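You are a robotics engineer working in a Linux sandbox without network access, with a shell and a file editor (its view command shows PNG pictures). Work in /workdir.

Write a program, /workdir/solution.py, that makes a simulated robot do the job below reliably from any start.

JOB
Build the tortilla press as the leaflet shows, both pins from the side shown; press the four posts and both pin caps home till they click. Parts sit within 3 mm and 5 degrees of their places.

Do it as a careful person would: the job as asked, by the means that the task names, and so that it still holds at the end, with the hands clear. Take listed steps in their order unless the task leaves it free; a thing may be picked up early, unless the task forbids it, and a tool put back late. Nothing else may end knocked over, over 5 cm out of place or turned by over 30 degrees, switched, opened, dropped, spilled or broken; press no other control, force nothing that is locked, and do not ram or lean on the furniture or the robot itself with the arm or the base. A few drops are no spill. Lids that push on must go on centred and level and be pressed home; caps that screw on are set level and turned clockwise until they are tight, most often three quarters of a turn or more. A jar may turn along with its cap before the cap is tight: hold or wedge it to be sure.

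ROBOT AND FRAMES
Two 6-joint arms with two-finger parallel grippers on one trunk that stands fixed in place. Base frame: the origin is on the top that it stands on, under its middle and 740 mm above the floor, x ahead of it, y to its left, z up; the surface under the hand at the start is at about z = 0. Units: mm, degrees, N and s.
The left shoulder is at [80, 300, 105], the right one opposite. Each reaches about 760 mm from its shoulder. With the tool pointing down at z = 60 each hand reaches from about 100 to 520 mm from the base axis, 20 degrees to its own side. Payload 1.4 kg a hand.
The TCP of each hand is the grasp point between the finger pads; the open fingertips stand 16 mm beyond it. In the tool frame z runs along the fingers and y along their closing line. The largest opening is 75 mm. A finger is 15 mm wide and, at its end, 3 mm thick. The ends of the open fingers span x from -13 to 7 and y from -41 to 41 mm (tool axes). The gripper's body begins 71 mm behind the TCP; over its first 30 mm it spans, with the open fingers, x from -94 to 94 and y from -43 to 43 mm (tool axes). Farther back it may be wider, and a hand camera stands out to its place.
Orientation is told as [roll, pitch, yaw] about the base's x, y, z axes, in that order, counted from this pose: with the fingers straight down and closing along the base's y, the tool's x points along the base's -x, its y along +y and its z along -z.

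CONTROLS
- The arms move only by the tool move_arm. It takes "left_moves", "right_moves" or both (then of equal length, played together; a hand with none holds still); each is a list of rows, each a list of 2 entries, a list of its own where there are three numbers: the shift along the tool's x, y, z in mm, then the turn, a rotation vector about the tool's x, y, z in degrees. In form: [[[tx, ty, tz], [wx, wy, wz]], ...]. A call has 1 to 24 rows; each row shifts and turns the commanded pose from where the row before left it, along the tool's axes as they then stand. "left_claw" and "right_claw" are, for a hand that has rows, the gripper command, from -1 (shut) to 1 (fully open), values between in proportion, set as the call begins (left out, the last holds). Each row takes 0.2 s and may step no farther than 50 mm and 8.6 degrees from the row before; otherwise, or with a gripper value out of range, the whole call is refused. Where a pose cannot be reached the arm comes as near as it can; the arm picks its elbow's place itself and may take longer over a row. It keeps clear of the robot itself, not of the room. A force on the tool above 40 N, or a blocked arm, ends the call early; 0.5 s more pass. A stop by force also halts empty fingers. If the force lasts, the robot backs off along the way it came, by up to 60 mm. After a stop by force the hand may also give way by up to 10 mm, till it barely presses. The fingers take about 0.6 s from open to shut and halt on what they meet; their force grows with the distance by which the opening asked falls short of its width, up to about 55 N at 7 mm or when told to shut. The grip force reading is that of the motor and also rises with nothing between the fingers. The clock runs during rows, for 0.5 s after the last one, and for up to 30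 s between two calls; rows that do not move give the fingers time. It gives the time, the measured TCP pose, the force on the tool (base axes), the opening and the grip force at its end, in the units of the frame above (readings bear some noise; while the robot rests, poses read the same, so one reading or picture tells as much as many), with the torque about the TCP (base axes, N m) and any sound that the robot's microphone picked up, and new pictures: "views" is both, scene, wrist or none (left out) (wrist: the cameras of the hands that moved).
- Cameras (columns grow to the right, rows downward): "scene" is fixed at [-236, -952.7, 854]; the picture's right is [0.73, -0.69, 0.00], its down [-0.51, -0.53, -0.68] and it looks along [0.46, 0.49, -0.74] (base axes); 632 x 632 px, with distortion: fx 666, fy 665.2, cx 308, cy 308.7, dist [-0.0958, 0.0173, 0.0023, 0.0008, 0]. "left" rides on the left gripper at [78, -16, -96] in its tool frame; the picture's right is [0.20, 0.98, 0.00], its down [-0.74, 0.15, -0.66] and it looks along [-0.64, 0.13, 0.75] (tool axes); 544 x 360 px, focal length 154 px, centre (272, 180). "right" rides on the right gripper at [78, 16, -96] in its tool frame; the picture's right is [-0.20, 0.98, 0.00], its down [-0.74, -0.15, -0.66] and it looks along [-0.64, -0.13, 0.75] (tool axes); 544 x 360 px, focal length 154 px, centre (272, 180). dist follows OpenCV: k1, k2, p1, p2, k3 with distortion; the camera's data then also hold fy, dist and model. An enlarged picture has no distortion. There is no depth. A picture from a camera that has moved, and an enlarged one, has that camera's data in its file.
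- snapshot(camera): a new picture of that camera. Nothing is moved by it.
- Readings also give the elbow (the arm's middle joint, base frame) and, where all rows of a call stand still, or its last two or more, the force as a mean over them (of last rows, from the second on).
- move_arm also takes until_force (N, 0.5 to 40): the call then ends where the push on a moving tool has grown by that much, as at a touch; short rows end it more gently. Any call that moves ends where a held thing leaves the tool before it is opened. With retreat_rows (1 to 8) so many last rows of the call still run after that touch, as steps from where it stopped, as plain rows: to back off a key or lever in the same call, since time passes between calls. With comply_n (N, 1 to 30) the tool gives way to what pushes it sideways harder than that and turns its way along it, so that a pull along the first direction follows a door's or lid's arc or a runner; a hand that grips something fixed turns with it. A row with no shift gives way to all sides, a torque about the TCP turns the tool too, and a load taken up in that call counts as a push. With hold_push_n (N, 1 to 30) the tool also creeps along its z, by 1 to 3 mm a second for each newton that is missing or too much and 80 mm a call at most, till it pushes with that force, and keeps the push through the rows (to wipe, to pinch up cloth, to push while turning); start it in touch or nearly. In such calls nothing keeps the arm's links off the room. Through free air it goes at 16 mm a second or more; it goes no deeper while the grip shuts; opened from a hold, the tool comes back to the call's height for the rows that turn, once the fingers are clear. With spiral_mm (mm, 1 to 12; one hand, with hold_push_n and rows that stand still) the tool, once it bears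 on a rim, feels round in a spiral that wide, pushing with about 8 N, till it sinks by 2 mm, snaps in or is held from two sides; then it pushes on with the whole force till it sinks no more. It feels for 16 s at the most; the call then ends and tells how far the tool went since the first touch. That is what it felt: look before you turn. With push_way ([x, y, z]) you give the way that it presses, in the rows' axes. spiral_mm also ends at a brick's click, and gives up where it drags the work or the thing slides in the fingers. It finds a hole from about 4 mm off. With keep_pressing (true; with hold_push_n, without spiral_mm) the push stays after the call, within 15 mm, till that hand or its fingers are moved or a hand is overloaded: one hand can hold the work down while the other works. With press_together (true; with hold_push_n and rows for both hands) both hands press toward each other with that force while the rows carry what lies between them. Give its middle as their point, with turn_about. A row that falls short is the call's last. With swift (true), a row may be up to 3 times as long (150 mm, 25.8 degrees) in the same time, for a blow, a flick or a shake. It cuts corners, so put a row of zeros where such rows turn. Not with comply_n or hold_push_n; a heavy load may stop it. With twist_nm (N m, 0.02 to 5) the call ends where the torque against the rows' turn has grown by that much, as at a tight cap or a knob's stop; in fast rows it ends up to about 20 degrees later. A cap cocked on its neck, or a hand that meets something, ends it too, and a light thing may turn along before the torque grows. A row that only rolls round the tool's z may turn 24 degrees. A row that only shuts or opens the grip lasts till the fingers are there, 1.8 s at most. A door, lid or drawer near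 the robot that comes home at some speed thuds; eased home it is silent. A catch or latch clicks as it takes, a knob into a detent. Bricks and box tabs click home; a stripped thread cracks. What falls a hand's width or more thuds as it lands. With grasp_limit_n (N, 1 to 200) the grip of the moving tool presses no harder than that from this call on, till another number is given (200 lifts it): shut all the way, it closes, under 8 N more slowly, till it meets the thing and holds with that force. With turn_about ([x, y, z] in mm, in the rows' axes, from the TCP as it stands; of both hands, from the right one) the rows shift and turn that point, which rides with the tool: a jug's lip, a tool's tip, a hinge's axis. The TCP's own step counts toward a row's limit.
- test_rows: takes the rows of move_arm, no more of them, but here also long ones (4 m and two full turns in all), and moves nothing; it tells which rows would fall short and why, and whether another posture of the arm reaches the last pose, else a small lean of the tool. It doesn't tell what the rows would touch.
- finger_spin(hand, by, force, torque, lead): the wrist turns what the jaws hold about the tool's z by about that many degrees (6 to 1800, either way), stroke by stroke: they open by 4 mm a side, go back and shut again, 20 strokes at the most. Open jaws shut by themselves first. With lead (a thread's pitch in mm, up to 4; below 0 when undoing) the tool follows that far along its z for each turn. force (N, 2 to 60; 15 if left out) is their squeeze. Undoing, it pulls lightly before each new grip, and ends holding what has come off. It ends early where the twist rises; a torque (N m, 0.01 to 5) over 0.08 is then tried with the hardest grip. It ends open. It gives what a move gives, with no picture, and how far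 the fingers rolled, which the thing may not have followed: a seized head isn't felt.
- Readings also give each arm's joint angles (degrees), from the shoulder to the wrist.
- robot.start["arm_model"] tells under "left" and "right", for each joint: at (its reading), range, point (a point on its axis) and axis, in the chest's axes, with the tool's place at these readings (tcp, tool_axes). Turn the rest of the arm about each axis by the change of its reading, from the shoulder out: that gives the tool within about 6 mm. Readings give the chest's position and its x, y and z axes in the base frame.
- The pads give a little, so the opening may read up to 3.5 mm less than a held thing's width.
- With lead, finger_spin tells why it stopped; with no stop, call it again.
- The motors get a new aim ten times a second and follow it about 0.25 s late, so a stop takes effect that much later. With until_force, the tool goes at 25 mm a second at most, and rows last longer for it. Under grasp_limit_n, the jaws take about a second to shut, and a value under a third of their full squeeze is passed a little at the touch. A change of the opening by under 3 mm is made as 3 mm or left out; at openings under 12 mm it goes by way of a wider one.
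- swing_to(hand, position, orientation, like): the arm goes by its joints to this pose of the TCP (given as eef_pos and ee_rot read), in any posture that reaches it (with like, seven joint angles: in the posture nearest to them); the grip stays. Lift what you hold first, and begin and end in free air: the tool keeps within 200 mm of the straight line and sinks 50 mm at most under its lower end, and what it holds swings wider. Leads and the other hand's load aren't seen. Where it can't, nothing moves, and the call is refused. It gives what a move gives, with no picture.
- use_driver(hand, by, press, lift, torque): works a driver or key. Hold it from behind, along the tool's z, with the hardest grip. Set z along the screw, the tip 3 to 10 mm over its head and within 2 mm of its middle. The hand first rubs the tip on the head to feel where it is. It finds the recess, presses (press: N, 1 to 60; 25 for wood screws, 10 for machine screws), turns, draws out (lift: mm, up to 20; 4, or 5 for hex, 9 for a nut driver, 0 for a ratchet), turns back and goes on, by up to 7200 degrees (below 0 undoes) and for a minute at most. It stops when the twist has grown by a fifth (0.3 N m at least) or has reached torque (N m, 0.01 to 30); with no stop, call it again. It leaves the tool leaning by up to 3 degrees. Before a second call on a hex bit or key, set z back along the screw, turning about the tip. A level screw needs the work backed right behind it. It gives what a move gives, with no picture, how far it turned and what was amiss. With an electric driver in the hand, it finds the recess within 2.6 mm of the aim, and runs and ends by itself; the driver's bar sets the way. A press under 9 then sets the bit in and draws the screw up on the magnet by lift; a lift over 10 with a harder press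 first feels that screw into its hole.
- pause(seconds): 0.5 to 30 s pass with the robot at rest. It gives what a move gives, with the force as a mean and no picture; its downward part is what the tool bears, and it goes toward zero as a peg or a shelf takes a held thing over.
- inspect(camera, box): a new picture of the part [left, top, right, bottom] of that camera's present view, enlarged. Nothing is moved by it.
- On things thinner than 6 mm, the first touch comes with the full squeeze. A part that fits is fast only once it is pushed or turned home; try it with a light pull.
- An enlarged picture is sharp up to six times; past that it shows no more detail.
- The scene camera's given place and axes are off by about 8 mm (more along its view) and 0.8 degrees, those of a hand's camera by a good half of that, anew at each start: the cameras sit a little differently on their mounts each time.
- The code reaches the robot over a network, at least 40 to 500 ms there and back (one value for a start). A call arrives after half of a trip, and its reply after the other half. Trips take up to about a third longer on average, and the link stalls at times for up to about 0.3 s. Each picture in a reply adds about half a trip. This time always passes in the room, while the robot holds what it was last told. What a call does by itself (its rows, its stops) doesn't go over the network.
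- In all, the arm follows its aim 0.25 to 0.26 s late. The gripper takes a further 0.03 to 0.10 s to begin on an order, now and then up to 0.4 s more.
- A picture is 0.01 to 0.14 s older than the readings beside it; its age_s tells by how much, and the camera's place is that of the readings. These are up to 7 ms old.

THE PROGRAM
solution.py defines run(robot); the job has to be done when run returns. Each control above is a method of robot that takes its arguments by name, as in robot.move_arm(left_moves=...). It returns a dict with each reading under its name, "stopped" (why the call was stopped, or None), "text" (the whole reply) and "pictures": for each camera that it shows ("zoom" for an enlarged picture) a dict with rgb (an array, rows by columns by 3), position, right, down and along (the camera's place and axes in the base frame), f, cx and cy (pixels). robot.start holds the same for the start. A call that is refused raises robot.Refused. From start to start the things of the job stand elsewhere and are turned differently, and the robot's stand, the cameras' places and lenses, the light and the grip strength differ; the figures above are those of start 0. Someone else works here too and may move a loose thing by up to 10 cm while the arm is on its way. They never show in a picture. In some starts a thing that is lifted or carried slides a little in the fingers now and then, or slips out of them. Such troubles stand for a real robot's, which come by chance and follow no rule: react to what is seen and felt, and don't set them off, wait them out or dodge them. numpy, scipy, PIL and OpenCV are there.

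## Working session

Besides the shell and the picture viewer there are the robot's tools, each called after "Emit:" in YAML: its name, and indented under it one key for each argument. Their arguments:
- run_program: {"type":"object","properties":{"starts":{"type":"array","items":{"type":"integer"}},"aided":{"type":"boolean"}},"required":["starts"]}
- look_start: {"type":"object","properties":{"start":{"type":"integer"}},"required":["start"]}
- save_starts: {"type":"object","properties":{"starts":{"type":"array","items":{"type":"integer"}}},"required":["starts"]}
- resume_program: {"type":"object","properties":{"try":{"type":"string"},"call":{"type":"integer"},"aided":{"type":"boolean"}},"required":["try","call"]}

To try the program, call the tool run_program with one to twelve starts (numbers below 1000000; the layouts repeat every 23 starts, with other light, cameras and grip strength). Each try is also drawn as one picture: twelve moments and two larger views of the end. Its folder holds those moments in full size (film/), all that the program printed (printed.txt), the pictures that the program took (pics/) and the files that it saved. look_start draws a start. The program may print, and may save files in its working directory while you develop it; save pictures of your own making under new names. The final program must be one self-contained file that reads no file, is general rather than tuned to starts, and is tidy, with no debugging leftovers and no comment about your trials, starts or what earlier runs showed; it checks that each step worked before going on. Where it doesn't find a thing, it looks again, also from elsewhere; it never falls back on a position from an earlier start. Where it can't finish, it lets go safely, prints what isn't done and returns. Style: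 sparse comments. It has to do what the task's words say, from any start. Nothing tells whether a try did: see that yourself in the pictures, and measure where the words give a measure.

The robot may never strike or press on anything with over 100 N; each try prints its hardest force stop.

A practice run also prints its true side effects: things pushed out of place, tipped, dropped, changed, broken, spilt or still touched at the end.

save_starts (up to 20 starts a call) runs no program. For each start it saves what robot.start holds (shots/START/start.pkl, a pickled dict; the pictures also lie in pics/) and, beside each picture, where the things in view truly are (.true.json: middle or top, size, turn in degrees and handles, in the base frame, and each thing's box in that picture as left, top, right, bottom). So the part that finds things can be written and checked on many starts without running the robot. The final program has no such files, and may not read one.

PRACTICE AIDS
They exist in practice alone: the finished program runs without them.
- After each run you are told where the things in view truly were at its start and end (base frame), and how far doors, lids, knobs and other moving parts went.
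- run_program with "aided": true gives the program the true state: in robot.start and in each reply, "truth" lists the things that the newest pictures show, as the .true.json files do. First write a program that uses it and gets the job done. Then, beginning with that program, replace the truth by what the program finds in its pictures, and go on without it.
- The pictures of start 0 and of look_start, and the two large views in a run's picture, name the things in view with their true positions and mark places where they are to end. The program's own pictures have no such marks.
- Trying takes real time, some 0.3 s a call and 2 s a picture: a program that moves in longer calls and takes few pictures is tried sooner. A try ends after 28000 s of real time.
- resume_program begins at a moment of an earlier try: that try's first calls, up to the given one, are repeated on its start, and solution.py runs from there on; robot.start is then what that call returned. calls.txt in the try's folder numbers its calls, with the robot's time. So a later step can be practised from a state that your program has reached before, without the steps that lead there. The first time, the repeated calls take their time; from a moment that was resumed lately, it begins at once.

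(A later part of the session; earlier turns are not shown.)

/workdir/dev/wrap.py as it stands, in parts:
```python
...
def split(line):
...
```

Emit:
run_program:
  starts: [214,215,216,217,218,219]

```text
start 214: the program ran to its end; ended at 918 s after 623 calls; force stops 0; side effects: none; picture: runs/060_start214/film.png
truly, at the start (base frame, mm): press base middle [357.0, 23.0, 14.0], turned -88.0 degrees; press lid middle [306.0, 275.0, 21.0], turned 21.0 degrees; press lever middle [460.0, 287.0, 25.0], turned -4.0 degrees; hinge pin middle [230.0, -301.0, 22.0], turned -6.0 degrees; hinge pin middle [284.0, -306.0, 22.0], turned -6.0 degrees; short post middle [123.0, -159.0, 8.0], turned 92.0 degrees; short post middle [433.0, -241.0, 8.0], turned 130.0 degrees; tall post middle [91.0, -58.0, 8.0], turned -74.0 degrees; tall post middle [153.0, 35.0, 8.0], turned -58.0 degrees; pin cap middle [341.0, -272.0, 17.0], turned 175.0 degrees; pin cap middle [335.0, -332.0, 17.0], turned 175.0 degrees; pin board middle [284.0, -302.0, 11.0], turned -96.0 degrees; cactus jelly jar middle [320.0, 445.0, 41.0], turned -90.0 degrees; post rack middle [255.0, -145.0, 10.0], turned -90.0 degrees; cactus jelly jar middle [210.0, 445.0, 41.0], turned -90.0 degrees; gift crate middle [347.0, 615.0, 20.0], turned -90.0 degrees
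truly, at the end (base frame, mm): press base middle [356.0, 24.0, 14.0], turned -88.0 degrees; press lid middle [368.0, 23.0, 48.0], turned -88.0 degrees; press lever middle [366.0, 25.0, 94.0], turned -88.0 degrees; hinge pin middle [253.0, 18.0, 81.0], turned 2.0 degrees; hinge pin middle [456.0, 26.0, 56.0], turned -178.0 degrees; short post middle [457.0, 4.0, 42.0], turned 92.0 degrees; short post middle [455.0, 51.0, 42.0], turned -88.0 degrees; tall post middle [253.0, -4.0, 54.0], turned 92.0 degrees; tall post middle [251.0, 44.0, 54.0], turned 92.0 degrees; pin cap middle [455.0, 69.0, 56.0], turned -178.0 degrees; pin cap middle [251.0, 61.0, 81.0], turned -178.0 degrees; cactus jelly jar middle [210.0, 445.0, 41.0], turned -90.0 degrees; cactus jelly jar middle [320.0, 445.0, 41.0], turned -90.0 degrees; gift crate middle [347.0, 615.0, 20.0], turned -90.0 degrees; pin board middle [285.0, -302.0, 11.0], turned -95.0 degrees; post rack middle [255.0, -145.0, 10.0], turned -90.0 degrees
The press is built.

start 215: the program ran to its end; ended at 707 s after 592 calls; force stops 0; side effects: none; picture: runs/060_start215/film.png
truly, at the start (base frame, mm): press base middle [318.0, -221.0, 14.0], turned -93.0 degrees; press lid middle [226.0, 31.0, 21.0], turned -76.0 degrees; press lever middle [418.0, 27.0, 25.0], turned 3.0 degrees; hinge pin middle [231.0, -549.0, 22.0], turned 0.0 degrees; hinge pin middle [286.0, -549.0, 22.0], turned 0.0 degrees; short post middle [92.0, -468.0, 8.0], turned 106.0 degrees; short post middle [472.0, -502.0, 8.0], turned 35.0 degrees; tall post middle [416.0, -374.0, 8.0], turned -152.0 degrees; tall post middle [153.0, -425.0, 8.0], turned -97.0 degrees; pin cap middle [338.0, -510.0, 17.0],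 turned -180.0 degrees; pin cap middle [338.0, -570.0, 17.0], turned -180.0 degrees; cactus jelly jar middle [320.0, 195.0, 41.0], turned -90.0 degrees; gift crate middle [347.0, 365.0, 20.0], turned -90.0 degrees; cactus jelly jar middle [210.0, 195.0, 41.0], turned -90.0 degrees; pin board middle [285.0, -545.0, 11.0], turned -90.0 degrees; post rack middle [241.0, -385.0, 10.0], turned -92.0 degrees
truly, at the end (base frame, mm): press base middle [317.0, -220.0, 14.0], turned -93.0 degrees; press lid middle [330.0, -220.0, 48.0], turned -93.0 degrees; press lever middle [328.0, -220.0, 94.0], turned -93.0 degrees; hinge pin middle [213.0, -216.0, 81.0], turned -3.0 degrees; hinge pin middle [417.0, -227.0, 56.0], turned -3.0 degrees; short post middle [416.0, -249.0, 42.0], turned 87.0 degrees; short post middle [418.0, -201.0, 42.0], turned 87.0 degrees; tall post middle [215.0, -191.0, 54.0], turned -93.0 degrees; tall post middle [212.0, -238.0, 54.0], turned -93.0 degrees; pin cap middle [420.0, -184.0, 56.0], turned 177.0 degrees; pin cap middle [215.0, -173.0, 81.0], turned 177.0 degrees; gift crate middle [347.0, 365.0, 20.0], turned -90.0 degrees; post rack middle [241.0, -385.0, 10.0], turned -92.0 degrees; pin board middle [286.0, -545.0, 11.0], turned -90.0 degrees; cactus jelly jar middle [210.0, 195.0, 41.0], turned -90.0 degrees; cactus jelly jar middle [320.0, 195.0, 41.0], turned -90.0 degrees
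The press is built.

start 216: the program ran to its end; ended at 779 s after 604 calls; force stops 0; side effects: none; picture: runs/060_start216/film.png
truly, at the start (base frame, mm): press base middle [343.0, -10.0, 14.0], turned -89.0 degrees; press lid middle [265.0, 243.0, 21.0], turned 6.0 degrees; press lever middle [436.0, 264.0, 25.0], turned 5.0 degrees; hinge pin middle [156.0, -362.0, 22.0], turned -4.0 degrees; hinge pin middle [211.0, -365.0, 22.0], turned -4.0 degrees; short post middle [446.0, -213.0, 8.0], turned -118.0 degrees; short post middle [122.0, -121.0, 8.0], turned 44.0 degrees; tall post middle [154.0, 17.0, 8.0], turned 124.0 degrees; tall post middle [410.0, -145.0, 42.0], turned 145.0 degrees; pin cap middle [266.0, -330.0, 17.0], turned 176.0 degrees; pin cap middle [262.0, -390.0, 17.0], turned 176.0 degrees; cactus jelly jar middle [320.0, 395.0, 41.0], turned -90.0 degrees; post rack middle [255.0, -195.0, 10.0], turned -90.0 degrees; cactus jelly jar middle [210.0, 395.0, 41.0], turned -90.0 degrees; pin board middle [211.0, -361.0, 11.0], turned -94.0 degrees; gift crate middle [347.0, 565.0, 20.0], turned -90.0 degrees
truly, at the end (base frame, mm): press base middle [343.0, -10.0, 14.0], turned -89.0 degrees; press lid middle [355.0, -9.0, 48.0], turned -89.0 degrees; press lever middle [353.0, -9.0, 95.0], turned -89.0 degrees; hinge pin middle [239.0, -12.0, 81.0], turned -179.0 degrees; hinge pin middle [442.0, -10.0, 56.0], turned 1.0 degrees; short post middle [442.0, 15.0, 42.0], turned 91.0 degrees; short post middle [443.0, -32.0, 42.0], turned 91.0 degrees; tall post middle [239.0, -34.0, 54.0], turned -89.0 degrees; tall post middle [238.0, 13.0, 54.0], turned -89.0 degrees; pin cap middle [442.0, 33.0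, 56.0], turned -179.0 degrees; pin cap middle [238.0, 31.0, 81.0], turned -179.0 degrees; pin board middle [209.0, -361.0, 11.0], turned -94.0 degrees; post rack middle [255.0, -195.0, 10.0], turned -90.0 degrees; cactus jelly jar middle [210.0, 395.0, 41.0], turned -90.0 degrees; gift crate middle [347.0, 565.0, 20.0], turned -90.0 degrees
The press is built.

start 217: the program ran to its end; ended at 1100 s after 691 calls; force stops 0; side effects: none; picture: runs/060_start217/film.png
truly, at the start (base frame, mm): press base middle [340.0, 70.0, 14.0], turned -90.0 degrees; press lid middle [256.0, 321.0, 21.0], turned -169.0 degrees; press lever middle [474.0, 344.0, 25.0], turned -1.0 degrees; hinge pin middle [245.0, -260.0, 22.0], turned 1.0 degrees; hinge pin middle [300.0, -259.0, 22.0], turned 1.0 degrees; short post middle [406.0, 209.0, 8.0], turned 151.0 degrees; short post middle [145.0, -96.0, 8.0], turned 77.0 degrees; tall post middle [53.0, -113.0, 8.0], turned -40.0 degrees; tall post middle [426.0, -90.0, 8.0], turned -1.0 degrees; pin cap middle [352.0, -220.0, 17.0], turned -179.0 degrees; pin cap middle [353.0, -280.0, 17.0], turned -179.0 degrees; pin board middle [299.0, -255.0, 11.0], turned -89.0 degrees; cactus jelly jar middle [320.0, 495.0, 41.0], turned -90.0 degrees; tortilla press leaflet middle [605.0, 139.0, 133.0], turned -90.0 degrees; post rack middle [255.0, -95.0, 10.0], turned -90.0 degrees; gift crate middle [347.0, 665.0, 20.0], turned -90.0 degrees
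truly, at the end (base frame, mm): press base middle [339.0, 70.0, 14.0], turned -90.0 degrees; press lid middle [352.0, 69.0, 48.0], turned -91.0 degrees; press lever middle [350.0, 70.0, 94.0], turned -90.0 degrees; hinge pin middle [236.0, 69.0, 81.0], turned 0.0 degrees; hinge pin middle [440.0, 67.0, 56.0], turned -180.0 degrees; short post middle [440.0, 93.0, 42.0], turned 90.0 degrees; short post middle [439.0, 45.0, 42.0], turned 90.0 degrees; tall post middle [235.0, 47.0, 54.0], turned 90.0 degrees; tall post middle [236.0, 94.0, 54.0], turned -91.0 degrees; pin cap middle [440.0, 110.0, 56.0], turned -180.0 degrees; pin cap middle [236.0, 112.0, 81.0], turned 180.0 degrees; cactus jelly jar middle [210.0, 495.0, 41.0], turned -90.0 degrees; cactus jelly jar middle [320.0, 495.0, 41.0], turned -90.0 degrees; gift crate middle [347.0, 665.0, 20.0], turned -90.0 degrees; pin board middle [300.0, -255.0, 11.0], turned -89.0 degrees
The press is built.

start 218: the program ran to its end; ended at 758 s after 576 calls; force stops 0; side effects: none; picture: runs/060_start218/film.png
truly, at the start (base frame, mm): press base middle [340.0, 70.0, 14.0], turned -90.0 degrees; press lid middle [340.0, 326.0, 21.0], turned 3.0 degrees; press lever middle [460.0, 320.0, 25.0], turned 0.0 degrees; hinge pin middle [203.0, -237.0, 22.0], turned 0.0 degrees; hinge pin middle [258.0, -238.0, 22.0], turned 0.0 degrees; short post middle [204.0, 227.0, 8.0], turned 165.0 degrees; short post middle [145.0, 151.0, 8.0], turned 138.0 degrees; tall post middle [391.0, -98.0, 8.0], turned -81.0 degrees; tall post middle [415.0, -209.0, 8.0], turned -104.0 degrees; pin cap middle [311.0, -199.0, 17.0], turned 180.0 degrees; pin cap middle [310.0, -259.0, 17.0], turned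 180.0 degrees; pin board middle [257.0, -234.0, 11.0], turned -90.0 degrees; cactus jelly jar middle [320.0, 495.0, 41.0], turned -90.0 degrees; post rack middle [255.0, -95.0, 10.0], turned -90.0 degrees; cactus jelly jar middle [210.0, 495.0, 41.0], turned -90.0 degrees; tortilla press leaflet middle [597.0, 43.0, 133.0], turned -91.0 degrees
truly, at the end (base frame, mm): press base middle [340.0, 71.0, 14.0], turned -90.0 degrees; press lid middle [352.0, 71.0, 48.0], turned -90.0 degrees; press lever middle [350.0, 71.0, 94.0], turned -90.0 degrees; hinge pin middle [236.0, 69.0, 81.0], turned 1.0 degrees; hinge pin middle [440.0, 69.0, 56.0], turned -179.0 degrees; short post middle [440.0, 95.0, 42.0], turned 90.0 degrees; short post middle [440.0, 47.0, 42.0], turned -90.0 degrees; tall post middle [236.0, 94.0, 54.0], turned -90.0 degrees; tall post middle [236.0, 47.0, 54.0], turned -90.0 degrees; pin cap middle [440.0, 112.0, 56.0], turned -179.0 degrees; pin cap middle [235.0, 112.0, 81.0], turned -179.0 degrees; cactus jelly jar middle [210.0, 495.0, 41.0], turned -90.0 degrees; cactus jelly jar middle [320.0, 495.0, 41.0], turned -90.0 degrees; gift crate middle [347.0, 665.0, 20.0], turned -90.0 degrees
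Trouble: the lever is not seen where it was expected.
The press is built.

start 219: the program ran to its end; ended at 759 s after 568 calls; force stops 0; side effects: none; picture: runs/060_start219/film.png
truly, at the start (base frame, mm): press base middle [340.0, -330.0, 14.0], turned -90.0 degrees; press lid middle [219.0, -107.0, 21.0], turned -110.0 degrees; press lever middle [485.0, 0.0, 25.0], turned -23.0 degrees; hinge pin middle [323.0, -671.0, 22.0], turned 3.0 degrees; hinge pin middle [378.0, -668.0, 22.0], turned 3.0 degrees; short post middle [398.0, -541.0, 8.0], turned 22.0 degrees; short post middle [372.0, -467.0, 8.0], turned -83.0 degrees; tall post middle [119.0, -603.0, 8.0], turned 111.0 degrees; tall post middle [130.0, -427.0, 8.0], turned 103.0 degrees; pin cap middle [428.0, -627.0, 17.0], turned -177.0 degrees; pin cap middle [431.0, -687.0, 17.0], turned -177.0 degrees; gift crate middle [347.0, 265.0, 20.0], turned -90.0 degrees; cactus jelly jar middle [320.0, 95.0, 41.0], turned -90.0 degrees; post rack middle [255.0, -495.0, 10.0], turned -90.0 degrees; cactus jelly jar middle [210.0, 95.0, 41.0], turned -90.0 degrees; pin board middle [377.0, -664.0, 11.0], turned -87.0 degrees
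truly, at the end (base frame, mm): press base middle [340.0, -330.0, 14.0], turned -90.0 degrees; press lid middle [353.0, -330.0, 48.0], turned -90.0 degrees; press lever middle [351.0, -329.0, 94.0], turned -90.0 degrees; hinge pin middle [236.0, -332.0, 81.0], turned 1.0 degrees; hinge pin middle [440.0, -332.0, 56.0], turned 1.0 degrees; short post middle [440.0, -353.0, 42.0], turned -89.0 degrees; short post middle [440.0, -306.0, 42.0], turned -90.0 degrees; tall post middle [236.0, -354.0, 54.0], turned 90.0 degrees; tall post middle [236.0, -306.0, 54.0], turned 90.0 degrees; pin cap middle [440.0, -289.0, 56.0], turned -179.0 degrees; pin cap middle [236.0, -288.0, 81.0], turned 1.0 degrees; post rack middle [255.0, -495.0, 10.0], turned -90.0 degrees; gift crate middle [347.0, 265.0, 20.0], turned -90.0 degrees; pin board middle [379.0, -663.0, 11.0], turned -86.0 degrees; cactus jelly jar middle [210.0, 95.0, 41.0], turned -90.0 degrees; cactus jelly jar middle [320.0, 95.0, 41.0], turned -90.0 degrees
The press is built.
```

```bash
cd /workdir; cmp solution.py dev/final_060.py
```

```text
(no output)
```

Emit:
run_program:
  starts: [220,221,222,223,224,225]

```text
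start 220: the program ran to its end; ended at 897 s after 629 calls; force stops 0; side effects: none; picture: runs/061_start220/film.png
truly, at the start (base frame, mm): press base middle [340.0, 70.0, 14.0], turned -90.0 degrees; press lid middle [290.0, 314.0, 21.0], turned -2.0 degrees; press lever middle [425.0, 349.0, 25.0], turned 2.0 degrees; hinge pin middle [186.0, -273.0, 22.0], turned 5.0 degrees; hinge pin middle [240.0, -268.0, 22.0], turned 5.0 degrees; short post middle [155.0, 196.0, 8.0], turned -51.0 degrees; short post middle [126.0, -93.0, 8.0], turned 45.0 degrees; tall post middle [469.0, -247.0, 8.0], turned -49.0 degrees; tall post middle [139.0, 40.0, 8.0], turned -137.0 degrees; pin cap middle [290.0, -225.0, 17.0], turned -175.0 degrees; pin cap middle [295.0, -285.0, 17.0], turned -175.0 degrees; pin board middle [240.0, -265.0, 11.0], turned -85.0 degrees; cactus jelly jar middle [320.0, 495.0, 41.0], turned -90.0 degrees; post rack middle [255.0, -95.0, 10.0], turned -90.0 degrees; cactus jelly jar middle [210.0, 495.0, 41.0], turned -90.0 degrees; tortilla press leaflet middle [595.0, 33.0, 133.0], turned -89.0 degrees
truly, at the end (base frame, mm): press base middle [339.0, 73.0, 14.0], turned -91.0 degrees; press lid middle [351.0, 73.0, 48.0], turned -91.0 degrees; press lever middle [350.0, 72.0, 94.0], turned -91.0 degrees; hinge pin middle [235.0, 73.0, 81.0], turned 179.0 degrees; hinge pin middle [439.0, 69.0, 56.0], turned 179.0 degrees; short post middle [440.0, 94.0, 42.0], turned 89.0 degrees; short post middle [439.0, 47.0, 42.0], turned -91.0 degrees; tall post middle [235.0, 51.0, 54.0], turned -91.0 degrees; tall post middle [236.0, 98.0, 54.0], turned 89.0 degrees; pin cap middle [440.0, 112.0, 56.0], turned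 179.0 degrees; pin cap middle [236.0, 116.0, 81.0], turned 179.0 degrees; cactus jelly jar middle [210.0, 495.0, 41.0], turned -90.0 degrees; cactus jelly jar middle [320.0, 495.0, 41.0], turned -90.0 degrees; gift crate middle [347.0, 665.0, 20.0], turned -90.0 degrees; pin board middle [238.0, -265.0, 11.0], turned -86.0 degrees; post rack middle [255.0, -95.0, 10.0], turned -90.0 degrees
The press is built.

start 221: the program ran to its end; ended at 913 s after 744 calls; force stops 0; side effects: none; picture: runs/061_start221/film.png
truly, at the start (base frame, mm): press base middle [297.0, -17.0, 14.0], turned -89.0 degrees; press lid middle [242.0, 235.0, 21.0], turned -91.0 degrees; press lever middle [502.0, 240.0, 25.0], turned 25.0 degrees; hinge pin middle [199.0, -368.0, 22.0], turned 2.0 degrees; hinge pin middle [254.0, -365.0, 22.0], turned 2.0 degrees; short post middle [148.0, -226.0, 8.0], turned 109.0 degrees; short post middle [227.0, -257.0, 8.0], turned -60.0 degrees; tall post middle [425.0, -280.0, 8.0], turned 59.0 degrees; tall post middle [79.0, -86.0, 8.0], turned -148.0 degrees; pin cap middle [305.0, -324.0, 17.0], turned -178.0 degrees; pin cap middle [308.0, -384.0, 17.0], turned -178.0 degrees; cactus jelly jar middle [320.0, 395.0, 41.0], turned -90.0 degrees; pin board middle [254.0, -361.0, 11.0], turned -88.0 degrees; post rack middle [258.0, -190.0, 10.0], turned -90.0 degrees; cactus jelly jar middle [210.0, 395.0, 41.0], turned -90.0 degrees; tortilla press leaflet middle [596.0, -124.0, 133.0], turned -90.0 degrees
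truly, at the end (base frame, mm): press base middle [298.0, -17.0, 14.0], turned -89.0 degrees; press lid middle [311.0, -18.0, 48.0], turned -89.0 degrees; press lever middle [309.0, -17.0, 94.0], turned -89.0 degrees; hinge pin middle [195.0, -22.0, 81.0], turned -178.0 degrees; hinge pin middle [399.0, -17.0, 56.0], turned -178.0 degrees; short post middle [399.0, -39.0, 42.0], turned -89.0 degrees; short post middle [398.0, 9.0, 42.0], turned -89.0 degrees; tall post middle [195.0, -43.0, 54.0], turned -88.0 degrees; tall post middle [194.0, 4.0, 54.0], turned -89.0 degrees; pin cap middle [397.0, 26.0, 56.0], turned 2.0 degrees; pin cap middle [194.0, 21.0, 81.0], turned -179.0 degrees; pin board middle [255.0, -361.0, 11.0], turned -87.0 degrees; cactus jelly jar middle [210.0, 395.0, 41.0], turned -90.0 degrees; post rack middle [258.0, -189.0, 10.0], turned -90.0 degrees; gift crate middle [347.0, 565.0, 20.0], turned -90.0 degrees; cactus jelly jar middle [320.0, 395.0, 41.0], turned -90.0 degrees
Trouble: the tall post is not seen where it was expected.
The press is built.

start 222: the program ran to its end; ended at 811 s after 613 calls; force stops 0; side effects: none; picture: runs/061_start222/film.png
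truly, at the start (base frame, mm): press base middle [340.0, -130.0, 14.0], turned -90.0 degrees; press lid middle [239.0, 98.0, 21.0], turned -39.0 degrees; press lever middle [426.0, 146.0, 25.0], turned 3.0 degrees; hinge pin middle [201.0, -456.0, 22.0], turned 7.0 degrees; hinge pin middle [256.0, -449.0, 22.0], turned 7.0 degrees; short post middle [441.0, -419.0, 8.0], turned 141.0 degrees; short post middle [142.0, -71.0, 8.0], turned 160.0 degrees; tall post middle [347.0, -296.0, 8.0], turned 78.0 degrees; tall post middle [437.0, -273.0, 8.0], turned 48.0 degrees; pin cap middle [303.0, -404.0, 17.0], turned -172.0 degrees; pin cap middle [311.0, -463.0, 17.0], turned -172.0 degrees; cactus jelly jar middle [320.0, 295.0, 41.0], turned -90.0 degrees; pin board middle [255.0, -445.0, 11.0], turned -82.0 degrees; cactus jelly jar middle [210.0, 295.0, 41.0], turned -90.0 degrees; gift crate middle [347.0, 465.0, 20.0], turned -90.0 degrees; post rack middle [255.0, -295.0, 10.0], turned -90.0 degrees
truly, at the end (base frame, mm): press base middle [339.0, -128.0, 14.0], turned -89.0 degrees; press lid middle [351.0, -127.0, 48.0], turned -89.0 degrees; press lever middle [350.0, -128.0, 94.0], turned -89.0 degrees; hinge pin middle [235.0, -132.0, 81.0], turned 1.0 degrees; hinge pin middle [438.0, -128.0, 56.0], turned 1.0 degrees; short post middle [439.0, -150.0, 42.0], turned 92.0 degrees; short post middle [438.0, -103.0, 42.0], turned -89.0 degrees; tall post middle [234.0, -106.0, 54.0], turned -89.0 degrees; tall post middle [235.0, -154.0, 54.0], turned -89.0 degrees; pin cap middle [438.0, -85.0, 56.0], turned -179.0 degrees; pin cap middle [235.0, -89.0, 81.0], turned -179.0 degrees; pin board middle [255.0, -445.0, 11.0], turned -82.0 degrees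; gift crate middle [347.0, 465.0, 20.0], turned -90.0 degrees; cactus jelly jar middle [210.0, 295.0, 41.0], turned -90.0 degrees; cactus jelly jar middle [320.0, 295.0, 41.0], turned -90.0 degrees; post rack middle [255.0, -295.0, 10.0], turned -90.0 degrees
The press is built.

start 223: the program ran to its end; ended at 1043 s after 840 calls; force stops 0; side effects: none; picture: runs/061_start223/film.png
truly, at the start (base frame, mm): press base middle [356.0, 81.0, 14.0], turned -88.0 degrees; press lid middle [271.0, 330.0, 21.0], turned 98.0 degrees; press lever middle [427.0, 331.0, 25.0], turned -4.0 degrees; hinge pin middle [246.0, -254.0, 22.0], turned 1.0 degrees; hinge pin middle [301.0, -253.0, 22.0], turned 1.0 degrees; short post middle [150.0, 102.0, 8.0], turned -82.0 degrees; short post middle [93.0, 37.0, 8.0], turned 96.0 degrees; tall post middle [432.0, -87.0, 8.0], turned -40.0 degrees; tall post middle [354.0, -104.0, 8.0], turned -93.0 degrees; pin cap middle [353.0, -213.0, 17.0], turned -179.0 degrees; pin cap middle [354.0, -273.0, 17.0], turned -179.0 degrees; pin board middle [300.0, -249.0, 11.0], turned -89.0 degrees; cactus jelly jar middle [320.0, 495.0, 41.0], turned -90.0 degrees; post rack middle [255.0, -95.0, 10.0], turned -90.0 degrees; tortilla press leaflet middle [609.0, 39.0, 133.0], turned -89.0 degrees; gift crate middle [347.0, 665.0, 20.0], turned -90.0 degrees
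truly, at the end (base frame, mm): press base middle [355.0, 82.0, 14.0], turned -88.0 degrees; press lid middle [368.0, 82.0, 48.0], turned -88.0 degrees; press lever middle [366.0, 83.0, 94.0], turned -89.0 degrees; hinge pin middle [251.0, 78.0, 81.0], turned 1.0 degrees; hinge pin middle [455.0, 83.0, 56.0], turned -179.0 degrees; short post middle [454.0, 109.0, 42.0], turned 92.0 degrees; short post middle [456.0, 61.0, 42.0], turned -89.0 degrees; tall post middle [251.0, 103.0, 54.0], turned 91.0 degrees; tall post middle [252.0, 56.0, 54.0], turned 92.0 degrees; pin cap middle [250.0, 121.0, 81.0], turned -179.0 degrees; pin cap middle [454.0, 126.0, 56.0], turned -179.0 degrees; cactus jelly jar middle [210.0, 495.0, 41.0], turned -90.0 degrees; cactus jelly jar middle [320.0, 495.0, 41.0], turned -90.0 degrees; gift crate middle [347.0, 665.0, 20.0], turned -90.0 degrees; pin board middle [300.0, -249.0, 11.0], turned -89.0 degrees
Trouble: the left hand finds no free way.
Trouble: the left hand finds no free way.
Trouble: the left hand finds no free way.
The press is built.

start 224: the program ran to its end; ended at 897 s after 647 calls; force stops 0; side effects: none; picture: runs/061_start224/film.png
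truly, at the start (base frame, mm): press base middle [340.0, 20.0, 14.0], turned -90.0 degrees; press lid middle [233.0, 284.0, 21.0], turned 180.0 degrees; press lever middle [429.0, 313.0, 25.0], turned -22.0 degrees; hinge pin middle [182.0, -296.0, 22.0], turned 5.0 degrees; hinge pin middle [237.0, -291.0, 22.0], turned 5.0 degrees; short post middle [129.0, -12.0, 8.0], turned 64.0 degrees; short post middle [247.0, -385.0, 8.0], turned -179.0 degrees; tall post middle [443.0, -154.0, 8.0], turned 173.0 degrees; tall post middle [346.0, -109.0, 8.0], turned -75.0 degrees; pin cap middle [286.0, -247.0, 17.0], turned -175.0 degrees; pin cap middle [291.0, -307.0, 17.0], turned -175.0 degrees; cactus jelly jar middle [320.0, 445.0, 41.0], turned -90.0 degrees; pin board middle [236.0, -287.0, 11.0], turned -85.0 degrees; post rack middle [255.0, -145.0, 10.0], turned -90.0 degrees; cactus jelly jar middle [210.0, 445.0, 41.0], turned -90.0 degrees; tortilla press leaflet middle [609.0, 40.0, 133.0], turned -89.0 degrees
truly, at the end (base frame, mm): press base middle [341.0, 22.0, 14.0], turned -90.0 degrees; press lid middle [354.0, 23.0, 48.0], turned -90.0 degrees; press lever middle [352.0, 22.0, 95.0], turned -90.0 degrees; hinge pin middle [238.0, 19.0, 81.0], turned 0.0 degrees; hinge pin middle [441.0, 20.0, 56.0], turned -180.0 degrees; short post middle [441.0, 45.0, 42.0], turned -90.0 degrees; short post middle [441.0, -2.0, 42.0], turned -90.0 degrees; tall post middle [237.0, -2.0, 54.0], turned 90.0 degrees; tall post middle [237.0, 45.0, 54.0], turned 90.0 degrees; pin cap middle [441.0, 63.0, 56.0], turned -180.0 degrees; pin cap middle [238.0, 62.0, 81.0], turned -180.0 degrees; cactus jelly jar middle [210.0, 445.0, 41.0], turned -90.0 degrees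; cactus jelly jar middle [320.0, 445.0, 41.0], turned -90.0 degrees; gift crate middle [347.0, 615.0, 20.0], turned -90.0 degrees; pin board middle [236.0, -287.0, 11.0], turned -85.0 degrees; post rack middle [255.0, -145.0, 10.0], turned -90.0 degrees
Trouble: the left hand was stopped on its way.
The press is built.

start 225: the program ran to its end; ended at 1152 s after 821 calls; force stops 0; side effects: none; picture: runs/061_start225/film.png
truly, at the start (base frame, mm): press base middle [337.0, -238.0, 14.0], turned -90.0 degrees; press lid middle [211.0, 1.0, 21.0], turned 41.0 degrees; press lever middle [450.0, 24.0, 25.0], turned 0.0 degrees; hinge pin middle [233.0, -554.0, 22.0], turned 0.0 degrees; hinge pin middle [288.0, -554.0, 22.0], turned 0.0 degrees; short post middle [136.0, -219.0, 8.0], turned -25.0 degrees; short post middle [361.0, -406.0, 8.0], turned 104.0 degrees; tall post middle [49.0, -442.0, 8.0], turned -35.0 degrees; tall post middle [445.0, -374.0, 8.0], turned 39.0 degrees; pin cap middle [341.0, -515.0, 17.0], turned 180.0 degrees; pin cap middle [341.0, -575.0, 17.0], turned 180.0 degrees; cactus jelly jar middle [320.0, 195.0, 41.0], turned -90.0 degrees; gift crate middle [347.0, 365.0, 20.0], turned -90.0 degrees; post rack middle [255.0, -395.0, 10.0], turned -90.0 degrees; tortilla press leaflet middle [606.0, -229.0, 133.0], turned -89.0 degrees; cactus jelly jar middle [210.0, 195.0, 41.0], turned -90.0 degrees
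truly, at the end (base frame, mm): press base middle [335.0, -227.0, 14.0], turned -94.0 degrees; press lid middle [347.0, -228.0, 48.0], turned -93.0 degrees; press lever middle [346.0, -227.0, 94.0], turned -94.0 degrees; hinge pin middle [231.0, -223.0, 81.0], turned -2.0 degrees; hinge pin middle [434.0, -235.0, 56.0], turned -3.0 degrees; short post middle [433.0, -257.0, 42.0], turned -93.0 degrees; short post middle [436.0, -209.0, 42.0], turned 87.0 degrees; tall post middle [230.0, -244.0, 54.0], turned -93.0 degrees; tall post middle [233.0, -197.0, 54.0], turned 86.0 degrees; pin cap middle [437.0, -192.0, 56.0], turned 177.0 degrees; pin cap middle [233.0, -180.0, 81.0], turned 177.0 degrees; post rack middle [255.0, -395.0, 10.0], turned -90.0 degrees; pin board middle [287.0, -550.0, 11.0], turned -91.0 degrees; gift crate middle [347.0, 365.0, 20.0], turned -90.0 degrees; cactus jelly jar middle [210.0, 195.0, 41.0], turned -90.0 degrees; cactus jelly jar middle [320.0, 195.0, 41.0], turned -90.0 degrees
Trouble: the right hand was stopped on its way.
Trouble: the right hand was stopped.
Trouble: the pin does not go through.
The press is built.
```

```bash
cd /workdir; cmp solution.py dev/final_060.py && cmp solution.py runs/061_start225/solution.py && cmp solution.py runs/060_start214/solution.py && echo unchanged; for s in 060_start218 061_start221 061_start223 061_start224 061_start225; do echo "== $s"; cat runs/$s/printed.txt; ls runs/$s; ls runs/$s/pics | wc -l; done; ls runs/061_start224/film; head -5 runs/061_start224/calls.txt; ls runs/061_start224/pics | head -8; cat runs/061_start224/pics/$(ls runs/061_start224/pics | grep json | sed -n 30p)
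```

```text
unchanged
== 060_start218
Trouble: the lever is not seen where it was expected.
The press is built.
calls.txt
film
film.png
pics
printed.txt
solution.py
318
== 061_start221
Trouble: the tall post is not seen where it was expected.
The press is built.
calls.txt
film
film.png
pics
printed.txt
solution.py
376
== 061_start223
Trouble: the left hand finds no free way.
Trouble: the left hand finds no free way.
Trouble: the left hand finds no free way.
The press is built.
calls.txt
film
film.png
pics
printed.txt
solution.py
528
== 061_start224
Trouble: the left hand was stopped on its way.
The press is built.
calls.txt
film
film.png
pics
printed.txt
solution.py
368
== 061_start225
Trouble: the right hand was stopped on its way.
Trouble: the right hand was stopped.
Trouble: the pin does not go through.
The press is built.
calls.txt
film
film.png
pics
printed.txt
solution.py
516
00_0s.png
01_49s.png
02_87s.png
03_117s.png
04_165s.png
05_213s.png
06_293s.png
07_364s.png
08_508s.png
09_630s.png
10_823s.png
11_897s.png
1 0.1 s inspect
2 1.6 s move_arm
3 1.7 s inspect
4 2.6 s test_rows
5 5.3 s move_arm
000_left.json
000_left.png
000_right.json
000_right.png
000_scene.json
000_scene.png
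001_zoom.json
001_zoom.png
{"position": [103.6, -139.4, 293.4], "right": [-0.1753, 0.855, -0.4881], "down": [0.8861, 0.3531, 0.3004], "along": [0.4291, -0.3798, -0.8195], "f": 310.1, "cx": -2.0, "cy": -1.3, "age_s": 0.039}
```

View /workdir/runs/061_start225/film.png

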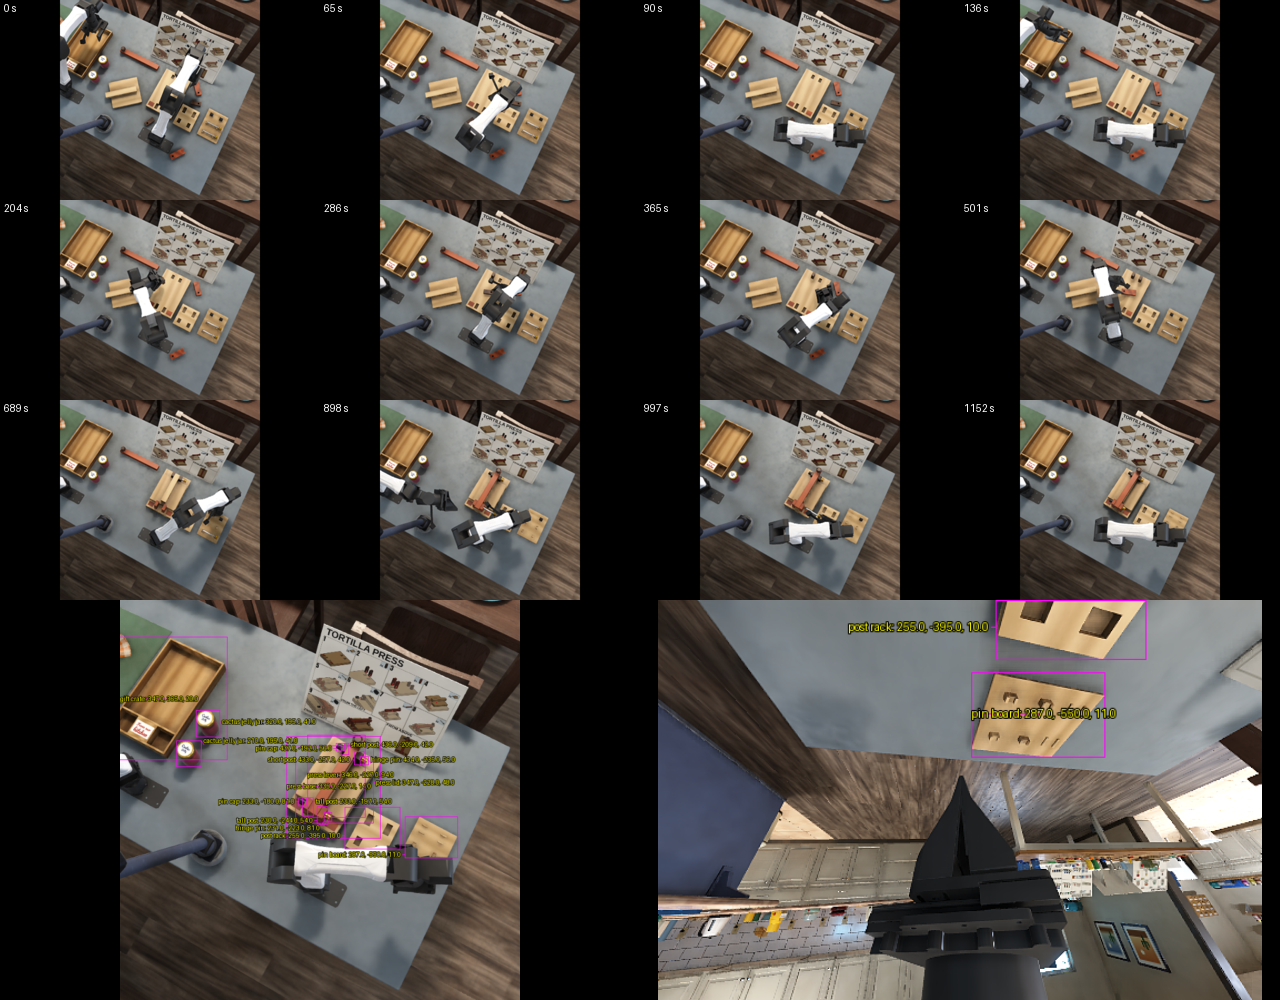

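```bash
cd /workdir; cat > dev/q12.py <<'P'
import sys,glob,json,re,cv2,numpy as np
for s in sys.argv[1:]:
    L=[l.split() for l in open(f'runs/{s}/calls.txt')]
    pic=0; idx={}
    for l in L:
        if l[3] in('inspect','snapshot'): pic+=1; idx[int(l[0])]=pic
    runs=[];k=0
    while k<len(L):
        j=k
        while j<len(L) and L[j][3] in('inspect','snapshot'): j+=1
        if j-k>=8: runs.append((int(L[k][0]),L[k][1],j-k,idx[int(L[k][0])]))
        k=max(j,k+1)
    print(s,runs,pic,len(glob.glob(f'runs/{s}/pics/*.png')))
    for c,t,n,p in runs[1:]: print('   ',' '.join(f'{l[0]}:{l[3][:4]}@{l[1]}' for l in L[c-16:c]))
P
python3 dev/q12.py 060_start218 061_start221 061_start223 061_start224 061_start225; ls runs/061_start224/pics | tail -3
```

```text
060_start218 [(11, '11.9', 9, 5), (415, '549.6', 9, 102)] 156 159
    400:move@525.0 401:test@525.2 402:move@530.6 403:move@531.5 404:test@531.7 405:test@531.9 406:move@534.7 407:insp@534.9 408:insp@535.2 409:test@542.3 410:move@544.5 411:insp@544.6 412:move@546.7 413:test@546.9 414:move@549.5 415:insp@549.6
061_start221 [(11, '11.8', 9, 5), (299, '403.2', 9, 74)] 185 188
    284:move@385.1 285:move@386.1 286:move@387.1 287:move@388.1 288:move@389.7 289:move@390.7 290:move@392.3 291:test@392.8 292:test@393.1 293:test@393.3 294:move@396.7 295:insp@396.8 296:move@398.9 297:test@399.1 298:move@403.1 299:insp@403.2
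061_start223 [(11, '10.8', 9, 5), (152, '219.8', 9, 56), (173, '230.5', 9, 65), (194, '240.7', 9, 74), (465, '581.4', 11, 127), (762, '937.0', 9, 238)] 261 264
    137:insp@210.8 138:test@211.7 139:move@216.9 140:test@217.3 141:test@217.4 142:test@217.5 143:test@217.7 144:test@217.9 145:test@218.1 146:test@218.4 147:test@218.6 148:test@218.9 149:test@219.1 150:test@219.4 151:test@219.8 152:insp@219.8
    158:insp@220.6 159:insp@220.7 160:insp@220.8 161:test@227.8 162:test@228.0 163:test@228.1 164:test@228.2 165:test@228.5 166:test@228.7 167:test@229.0 168:test@229.3 169:test@229.5 170:test@229.8 171:test@230.1 172:test@230.4 173:insp@230.5
    179:insp@231.2 180:insp@231.3 181:insp@231.5 182:test@238.0 183:test@238.2 184:test@238.3 185:test@238.5 186:test@238.8 187:test@239.0 188:test@239.2 189:test@239.5 190:test@239.7 191:test@240.0 192:test@240.3 193:test@240.7 194:insp@240.7
    450:move@566.5 451:insp@566.6 452:insp@566.9 453:move@569.5 454:insp@569.6 455:insp@570.0 456:move@573.9 457:insp@574.0 458:insp@574.3 459:move@576.6 460:move@577.6 461:insp@577.6 462:insp@578.0 463:move@579.7 464:move@581.3 465:insp@581.4
    747:insp@924.9 748:move@926.9 749:insp@926.9 750:insp@927.2 751:move@929.2 752:insp@929.3 753:insp@929.6 754:move@931.6 755:insp@931.6 756:insp@932.0 757:move@933.3 758:insp@933.5 759:insp@933.8 760:move@935.3 761:move@936.9 762:insp@937.0
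061_start224 [(11, '10.9', 9, 5), (321, '459.3', 9, 73)] 181 184
    306:move@437.7 307:test@441.0 308:test@441.2 309:move@443.9 310:insp@444.1 311:test@444.7 312:move@446.1 313:move@447.6 314:move@448.5 315:move@449.8 316:move@451.5 317:test@452.1 318:move@454.7 319:test@455.0 320:move@459.1 321:insp@459.3
061_start225 [(11, '13.8', 9, 5), (207, '295.5', 9, 68), (231, '331.4', 9, 79), (659, '938.1', 9, 207)] 255 258
    192:test@273.6 193:move@279.3 194:move@280.6 195:insp@280.9 196:test@281.5 197:move@283.1 198:move@284.7 199:move@286.1 200:move@287.8 201:test@288.1 202:test@288.5 203:move@290.4 204:move@292.2 205:test@292.6 206:move@295.3 207:insp@295.5
    216:test@310.5 217:move@313.7 218:insp@314.0 219:test@314.5 220:move@315.9 221:move@317.5 222:move@318.9 223:move@320.6 224:test@321.0 225:move@323.9 226:insp@324.2 227:move@326.0 228:move@327.8 229:test@328.1 230:move@331.1 231:insp@331.4
    644:insp@913.8 645:insp@914.3 646:move@916.5 647:move@918.5 648:test@918.9 649:move@923.8 650:test@924.2 651:move@927.0 652:move@928.7 653:move@930.5 654:move@931.8 655:move@933.6 656:move@935.4 657:test@935.7 658:move@937.9 659:insp@938.1
694_zoom.png
695_zoom.json
695_zoom.png
```

```bash
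cd /workdir; cat > dev/q13.py <<'P'
import sys,glob,cv2,numpy as np
def pics(s):
    L=[l.split() for l in open(f'runs/{s}/calls.txt')]
    calls=[int(l[0]) for l in L if l[3] in('inspect','snapshot')]
    F=sorted(glob.glob(f'runs/{s}/pics/*.png'),key=lambda f:int(f.split('/')[-1].split('_')[0]))[3:]
    return dict(zip(calls,F))
rows=[]
for s,cs in (('060_start218',(408,411)),('061_start221',(295,)),('061_start224',(310,)),('061_start225',(195,218,226))):
    P=pics(s)
    for c in cs:
        im=cv2.resize(cv2.imread(P[c]),(408,270)); cv2.putText(im,f'{s[-3:]} call {c}',(4,18),0,.6,(0,255,255),2); rows.append(im)
for s,c in (('061_start224',321),('061_start225',231)):
    P=pics(s); k=[x for x in P if x>c+8][0]
    im=cv2.resize(cv2.imread(P[k]),(408,270)); cv2.putText(im,f'{s[-3:]} call {k}',(4,18),0,.6,(0,255,255),2); rows.append(im)
cv2.imwrite('dev/o.jpg',np.vstack([np.hstack(rows[i:i+3]) for i in (0,3,6)]))
P
python3 dev/q13.py
```

```text
(no output)
```

View /workdir/dev/o.jpg

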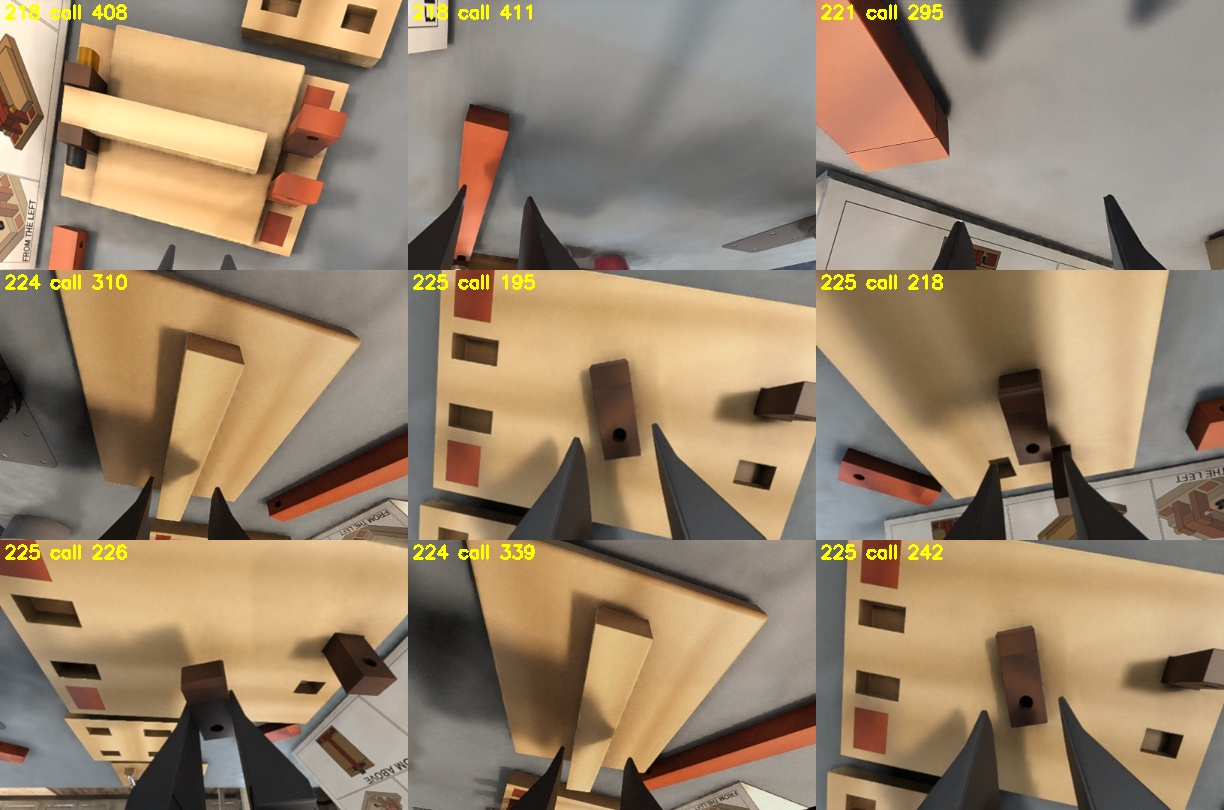

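```bash
cd /workdir; cat > solution.py <<'P'
def run(robot):
    s = robot.start
    print(s["stopped"], s["left_finger_gap"], s["right_finger_gap"], s["left_eef_pos"], s["right_eef_pos"])
    print([l for l in s["text"].splitlines() if "heard" in l or "stop" in l])
P
```

```text
(no output)
```

Emit:
resume_program:
  try: "061_start224"
  call: 318

```text
start 224: the program ran to its end; ended at 455 s after 0 calls; force stops 0; side effects: none; picture: runs/062_start224/film.png
truly, at the start (base frame, mm): press base middle [340.0, 20.0, 14.0], turned -90.0 degrees; press lid middle [233.0, 284.0, 21.0], turned 180.0 degrees; press lever middle [429.0, 313.0, 25.0], turned -22.0 degrees; hinge pin middle [182.0, -296.0, 22.0], turned 5.0 degrees; hinge pin middle [237.0, -291.0, 22.0], turned 5.0 degrees; short post middle [129.0, -12.0, 8.0], turned 64.0 degrees; short post middle [247.0, -385.0, 8.0], turned -179.0 degrees; tall post middle [443.0, -154.0, 8.0], turned 173.0 degrees; tall post middle [346.0, -109.0, 8.0], turned -75.0 degrees; pin cap middle [286.0, -247.0, 17.0], turned -175.0 degrees; pin cap middle [291.0, -307.0, 17.0], turned -175.0 degrees; cactus jelly jar middle [320.0, 445.0, 41.0], turned -90.0 degrees; pin board middle [236.0, -287.0, 11.0], turned -85.0 degrees; post rack middle [255.0, -145.0, 10.0], turned -90.0 degrees; cactus jelly jar middle [210.0, 445.0, 41.0], turned -90.0 degrees; tortilla press leaflet middle [609.0, 40.0, 133.0], turned -89.0 degrees
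truly, at the end (base frame, mm): press base middle [341.0, 21.0, 14.0], turned -90.0 degrees; press lid middle [268.0, 263.0, 21.0], turned -165.0 degrees; press lever middle [429.0, 313.0, 25.0], turned -22.0 degrees; hinge pin middle [182.0, -296.0, 22.0], turned 5.0 degrees; hinge pin middle [237.0, -291.0, 22.0], turned 5.0 degrees; short post middle [441.0, 45.0, 42.0], turned -90.0 degrees; short post middle [441.0, -3.0, 42.0], turned -90.0 degrees; tall post middle [237.0, -2.0, 54.0], turned 90.0 degrees; tall post middle [237.0, 45.0, 54.0], turned 90.0 degrees; pin cap middle [286.0, -247.0, 17.0], turned -175.0 degrees; pin cap middle [291.0, -307.0, 17.0], turned -175.0 degrees; cactus jelly jar middle [320.0, 445.0, 41.0], turned -90.0 degrees; cactus jelly jar middle [210.0, 445.0, 41.0], turned -90.0 degrees; pin board middle [236.0, -287.0, 11.0], turned -85.0 degrees; tortilla press leaflet middle [609.0, 40.0, 133.0], turned -89.0 degrees; gift crate middle [347.0, 615.0, 20.0], turned -90.0 degrees
stopped in row 6 (left hand): the held thing left the tool; the commanded pose is now the measured one 0.0 45.0 [292.3, 240.1, 153.5] [195.3, -490.7, 188.2]
['stopped in row 6 (left hand): the held thing left the tool; the commanded pose is now the measured one']
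```

Emit:
resume_program:
  try: "061_start225"
  call: 203

```text
start 225: the program ran to its end; ended at 291 s after 0 calls; force stops 0; side effects: none; picture: runs/063_start225/film.png
truly, at the start (base frame, mm): press base middle [337.0, -238.0, 14.0], turned -90.0 degrees; press lid middle [211.0, 1.0, 21.0], turned 41.0 degrees; press lever middle [450.0, 24.0, 25.0], turned 0.0 degrees; hinge pin middle [233.0, -554.0, 22.0], turned 0.0 degrees; hinge pin middle [288.0, -554.0, 22.0], turned 0.0 degrees; short post middle [136.0, -219.0, 8.0], turned -25.0 degrees; short post middle [361.0, -406.0, 8.0], turned 104.0 degrees; tall post middle [49.0, -442.0, 8.0], turned -35.0 degrees; tall post middle [445.0, -374.0, 8.0], turned 39.0 degrees; pin cap middle [341.0, -515.0, 17.0], turned 180.0 degrees; pin cap middle [341.0, -575.0, 17.0], turned 180.0 degrees; cactus jelly jar middle [320.0, 195.0, 41.0], turned -90.0 degrees; gift crate middle [347.0, 365.0, 20.0], turned -90.0 degrees; post rack middle [255.0, -395.0, 10.0], turned -90.0 degrees; tortilla press leaflet middle [606.0, -229.0, 133.0], turned -89.0 degrees; cactus jelly jar middle [210.0, 195.0, 41.0], turned -90.0 degrees
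truly, at the end (base frame, mm): press base middle [337.0, -238.0, 14.0], turned -90.0 degrees; press lid middle [211.0, 1.0, 21.0], turned 41.0 degrees; press lever middle [450.0, 24.0, 25.0], turned 0.0 degrees; hinge pin middle [233.0, -554.0, 22.0], turned 0.0 degrees; hinge pin middle [288.0, -554.0, 22.0], turned 0.0 degrees; short post middle [390.0, -229.0, 35.0], turned -7.0 degrees; short post middle [437.0, -214.0, 42.0], turned 90.0 degrees; tall post middle [49.0, -442.0, 8.0], turned -35.0 degrees; tall post middle [445.0, -374.0, 8.0], turned 39.0 degrees; pin cap middle [341.0, -515.0, 17.0], turned 180.0 degrees; pin cap middle [341.0, -575.0, 17.0], turned 180.0 degrees; post rack middle [255.0, -395.0, 10.0], turned -90.0 degrees; gift crate middle [347.0, 365.0, 20.0], turned -90.0 degrees; tortilla press leaflet middle [606.0, -229.0, 133.0], turned -89.0 degrees; pin board middle [288.0, -550.0, 11.0], turned -90.0 degrees; cactus jelly jar middle [210.0, 195.0, 41.0], turned -90.0 degrees
stopped in row 6 (right hand): the held thing left the tool; the commanded pose is now the measured one 24.4 0.0 [194.3, 490.2, 191.3] [312.0, -265.0, 125.0]
['stopped in row 6 (right hand): the held thing left the tool; the commanded pose is now the measured one']
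```

Emit:
resume_program:
  try: "061_start225"
  call: 227

```text
start 225: the program ran to its end; ended at 326 s after 0 calls; force stops 0; side effects: tp ear0 is still touched; picture: runs/064_start225/film.png
truly, at the start (base frame, mm): press base middle [337.0, -238.0, 14.0], turned -90.0 degrees; press lid middle [211.0, 1.0, 21.0], turned 41.0 degrees; press lever middle [450.0, 24.0, 25.0], turned 0.0 degrees; hinge pin middle [233.0, -554.0, 22.0], turned 0.0 degrees; hinge pin middle [288.0, -554.0, 22.0], turned 0.0 degrees; short post middle [136.0, -219.0, 8.0], turned -25.0 degrees; short post middle [361.0, -406.0, 8.0], turned 104.0 degrees; tall post middle [49.0, -442.0, 8.0], turned -35.0 degrees; tall post middle [445.0, -374.0, 8.0], turned 39.0 degrees; pin cap middle [341.0, -515.0, 17.0], turned 180.0 degrees; pin cap middle [341.0, -575.0, 17.0], turned 180.0 degrees; cactus jelly jar middle [320.0, 195.0, 41.0], turned -90.0 degrees; gift crate middle [347.0, 365.0, 20.0], turned -90.0 degrees; post rack middle [255.0, -395.0, 10.0], turned -90.0 degrees; tortilla press leaflet middle [606.0, -229.0, 133.0], turned -89.0 degrees; cactus jelly jar middle [210.0, 195.0, 41.0], turned -90.0 degrees
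truly, at the end (base frame, mm): press base middle [337.0, -238.0, 14.0], turned -90.0 degrees; press lid middle [211.0, 1.0, 21.0], turned 41.0 degrees; press lever middle [450.0, 24.0, 25.0], turned 0.0 degrees; hinge pin middle [233.0, -554.0, 22.0], turned 0.0 degrees; hinge pin middle [288.0, -554.0, 22.0], turned 0.0 degrees; short post middle [337.0, -237.0, 46.0], turned -58.0 degrees; short post middle [437.0, -214.0, 42.0], turned 90.0 degrees; tall post middle [49.0, -442.0, 8.0], turned -35.0 degrees; tall post middle [445.0, -374.0, 8.0], turned 39.0 degrees; pin cap middle [341.0, -515.0, 17.0], turned 180.0 degrees; pin cap middle [341.0, -575.0, 17.0], turned 180.0 degrees; post rack middle [255.0, -395.0, 10.0], turned -90.0 degrees; gift crate middle [347.0, 365.0, 20.0], turned -90.0 degrees; tortilla press leaflet middle [606.0, -229.0, 133.0], turned -89.0 degrees; pin board middle [288.0, -550.0, 11.0], turned -90.0 degrees; cactus jelly jar middle [210.0, 195.0, 41.0], turned -90.0 degrees
None 24.4 23.1 [194.8, 490.6, 191.4] [337.2, -229.0, 59.9]
[]
```

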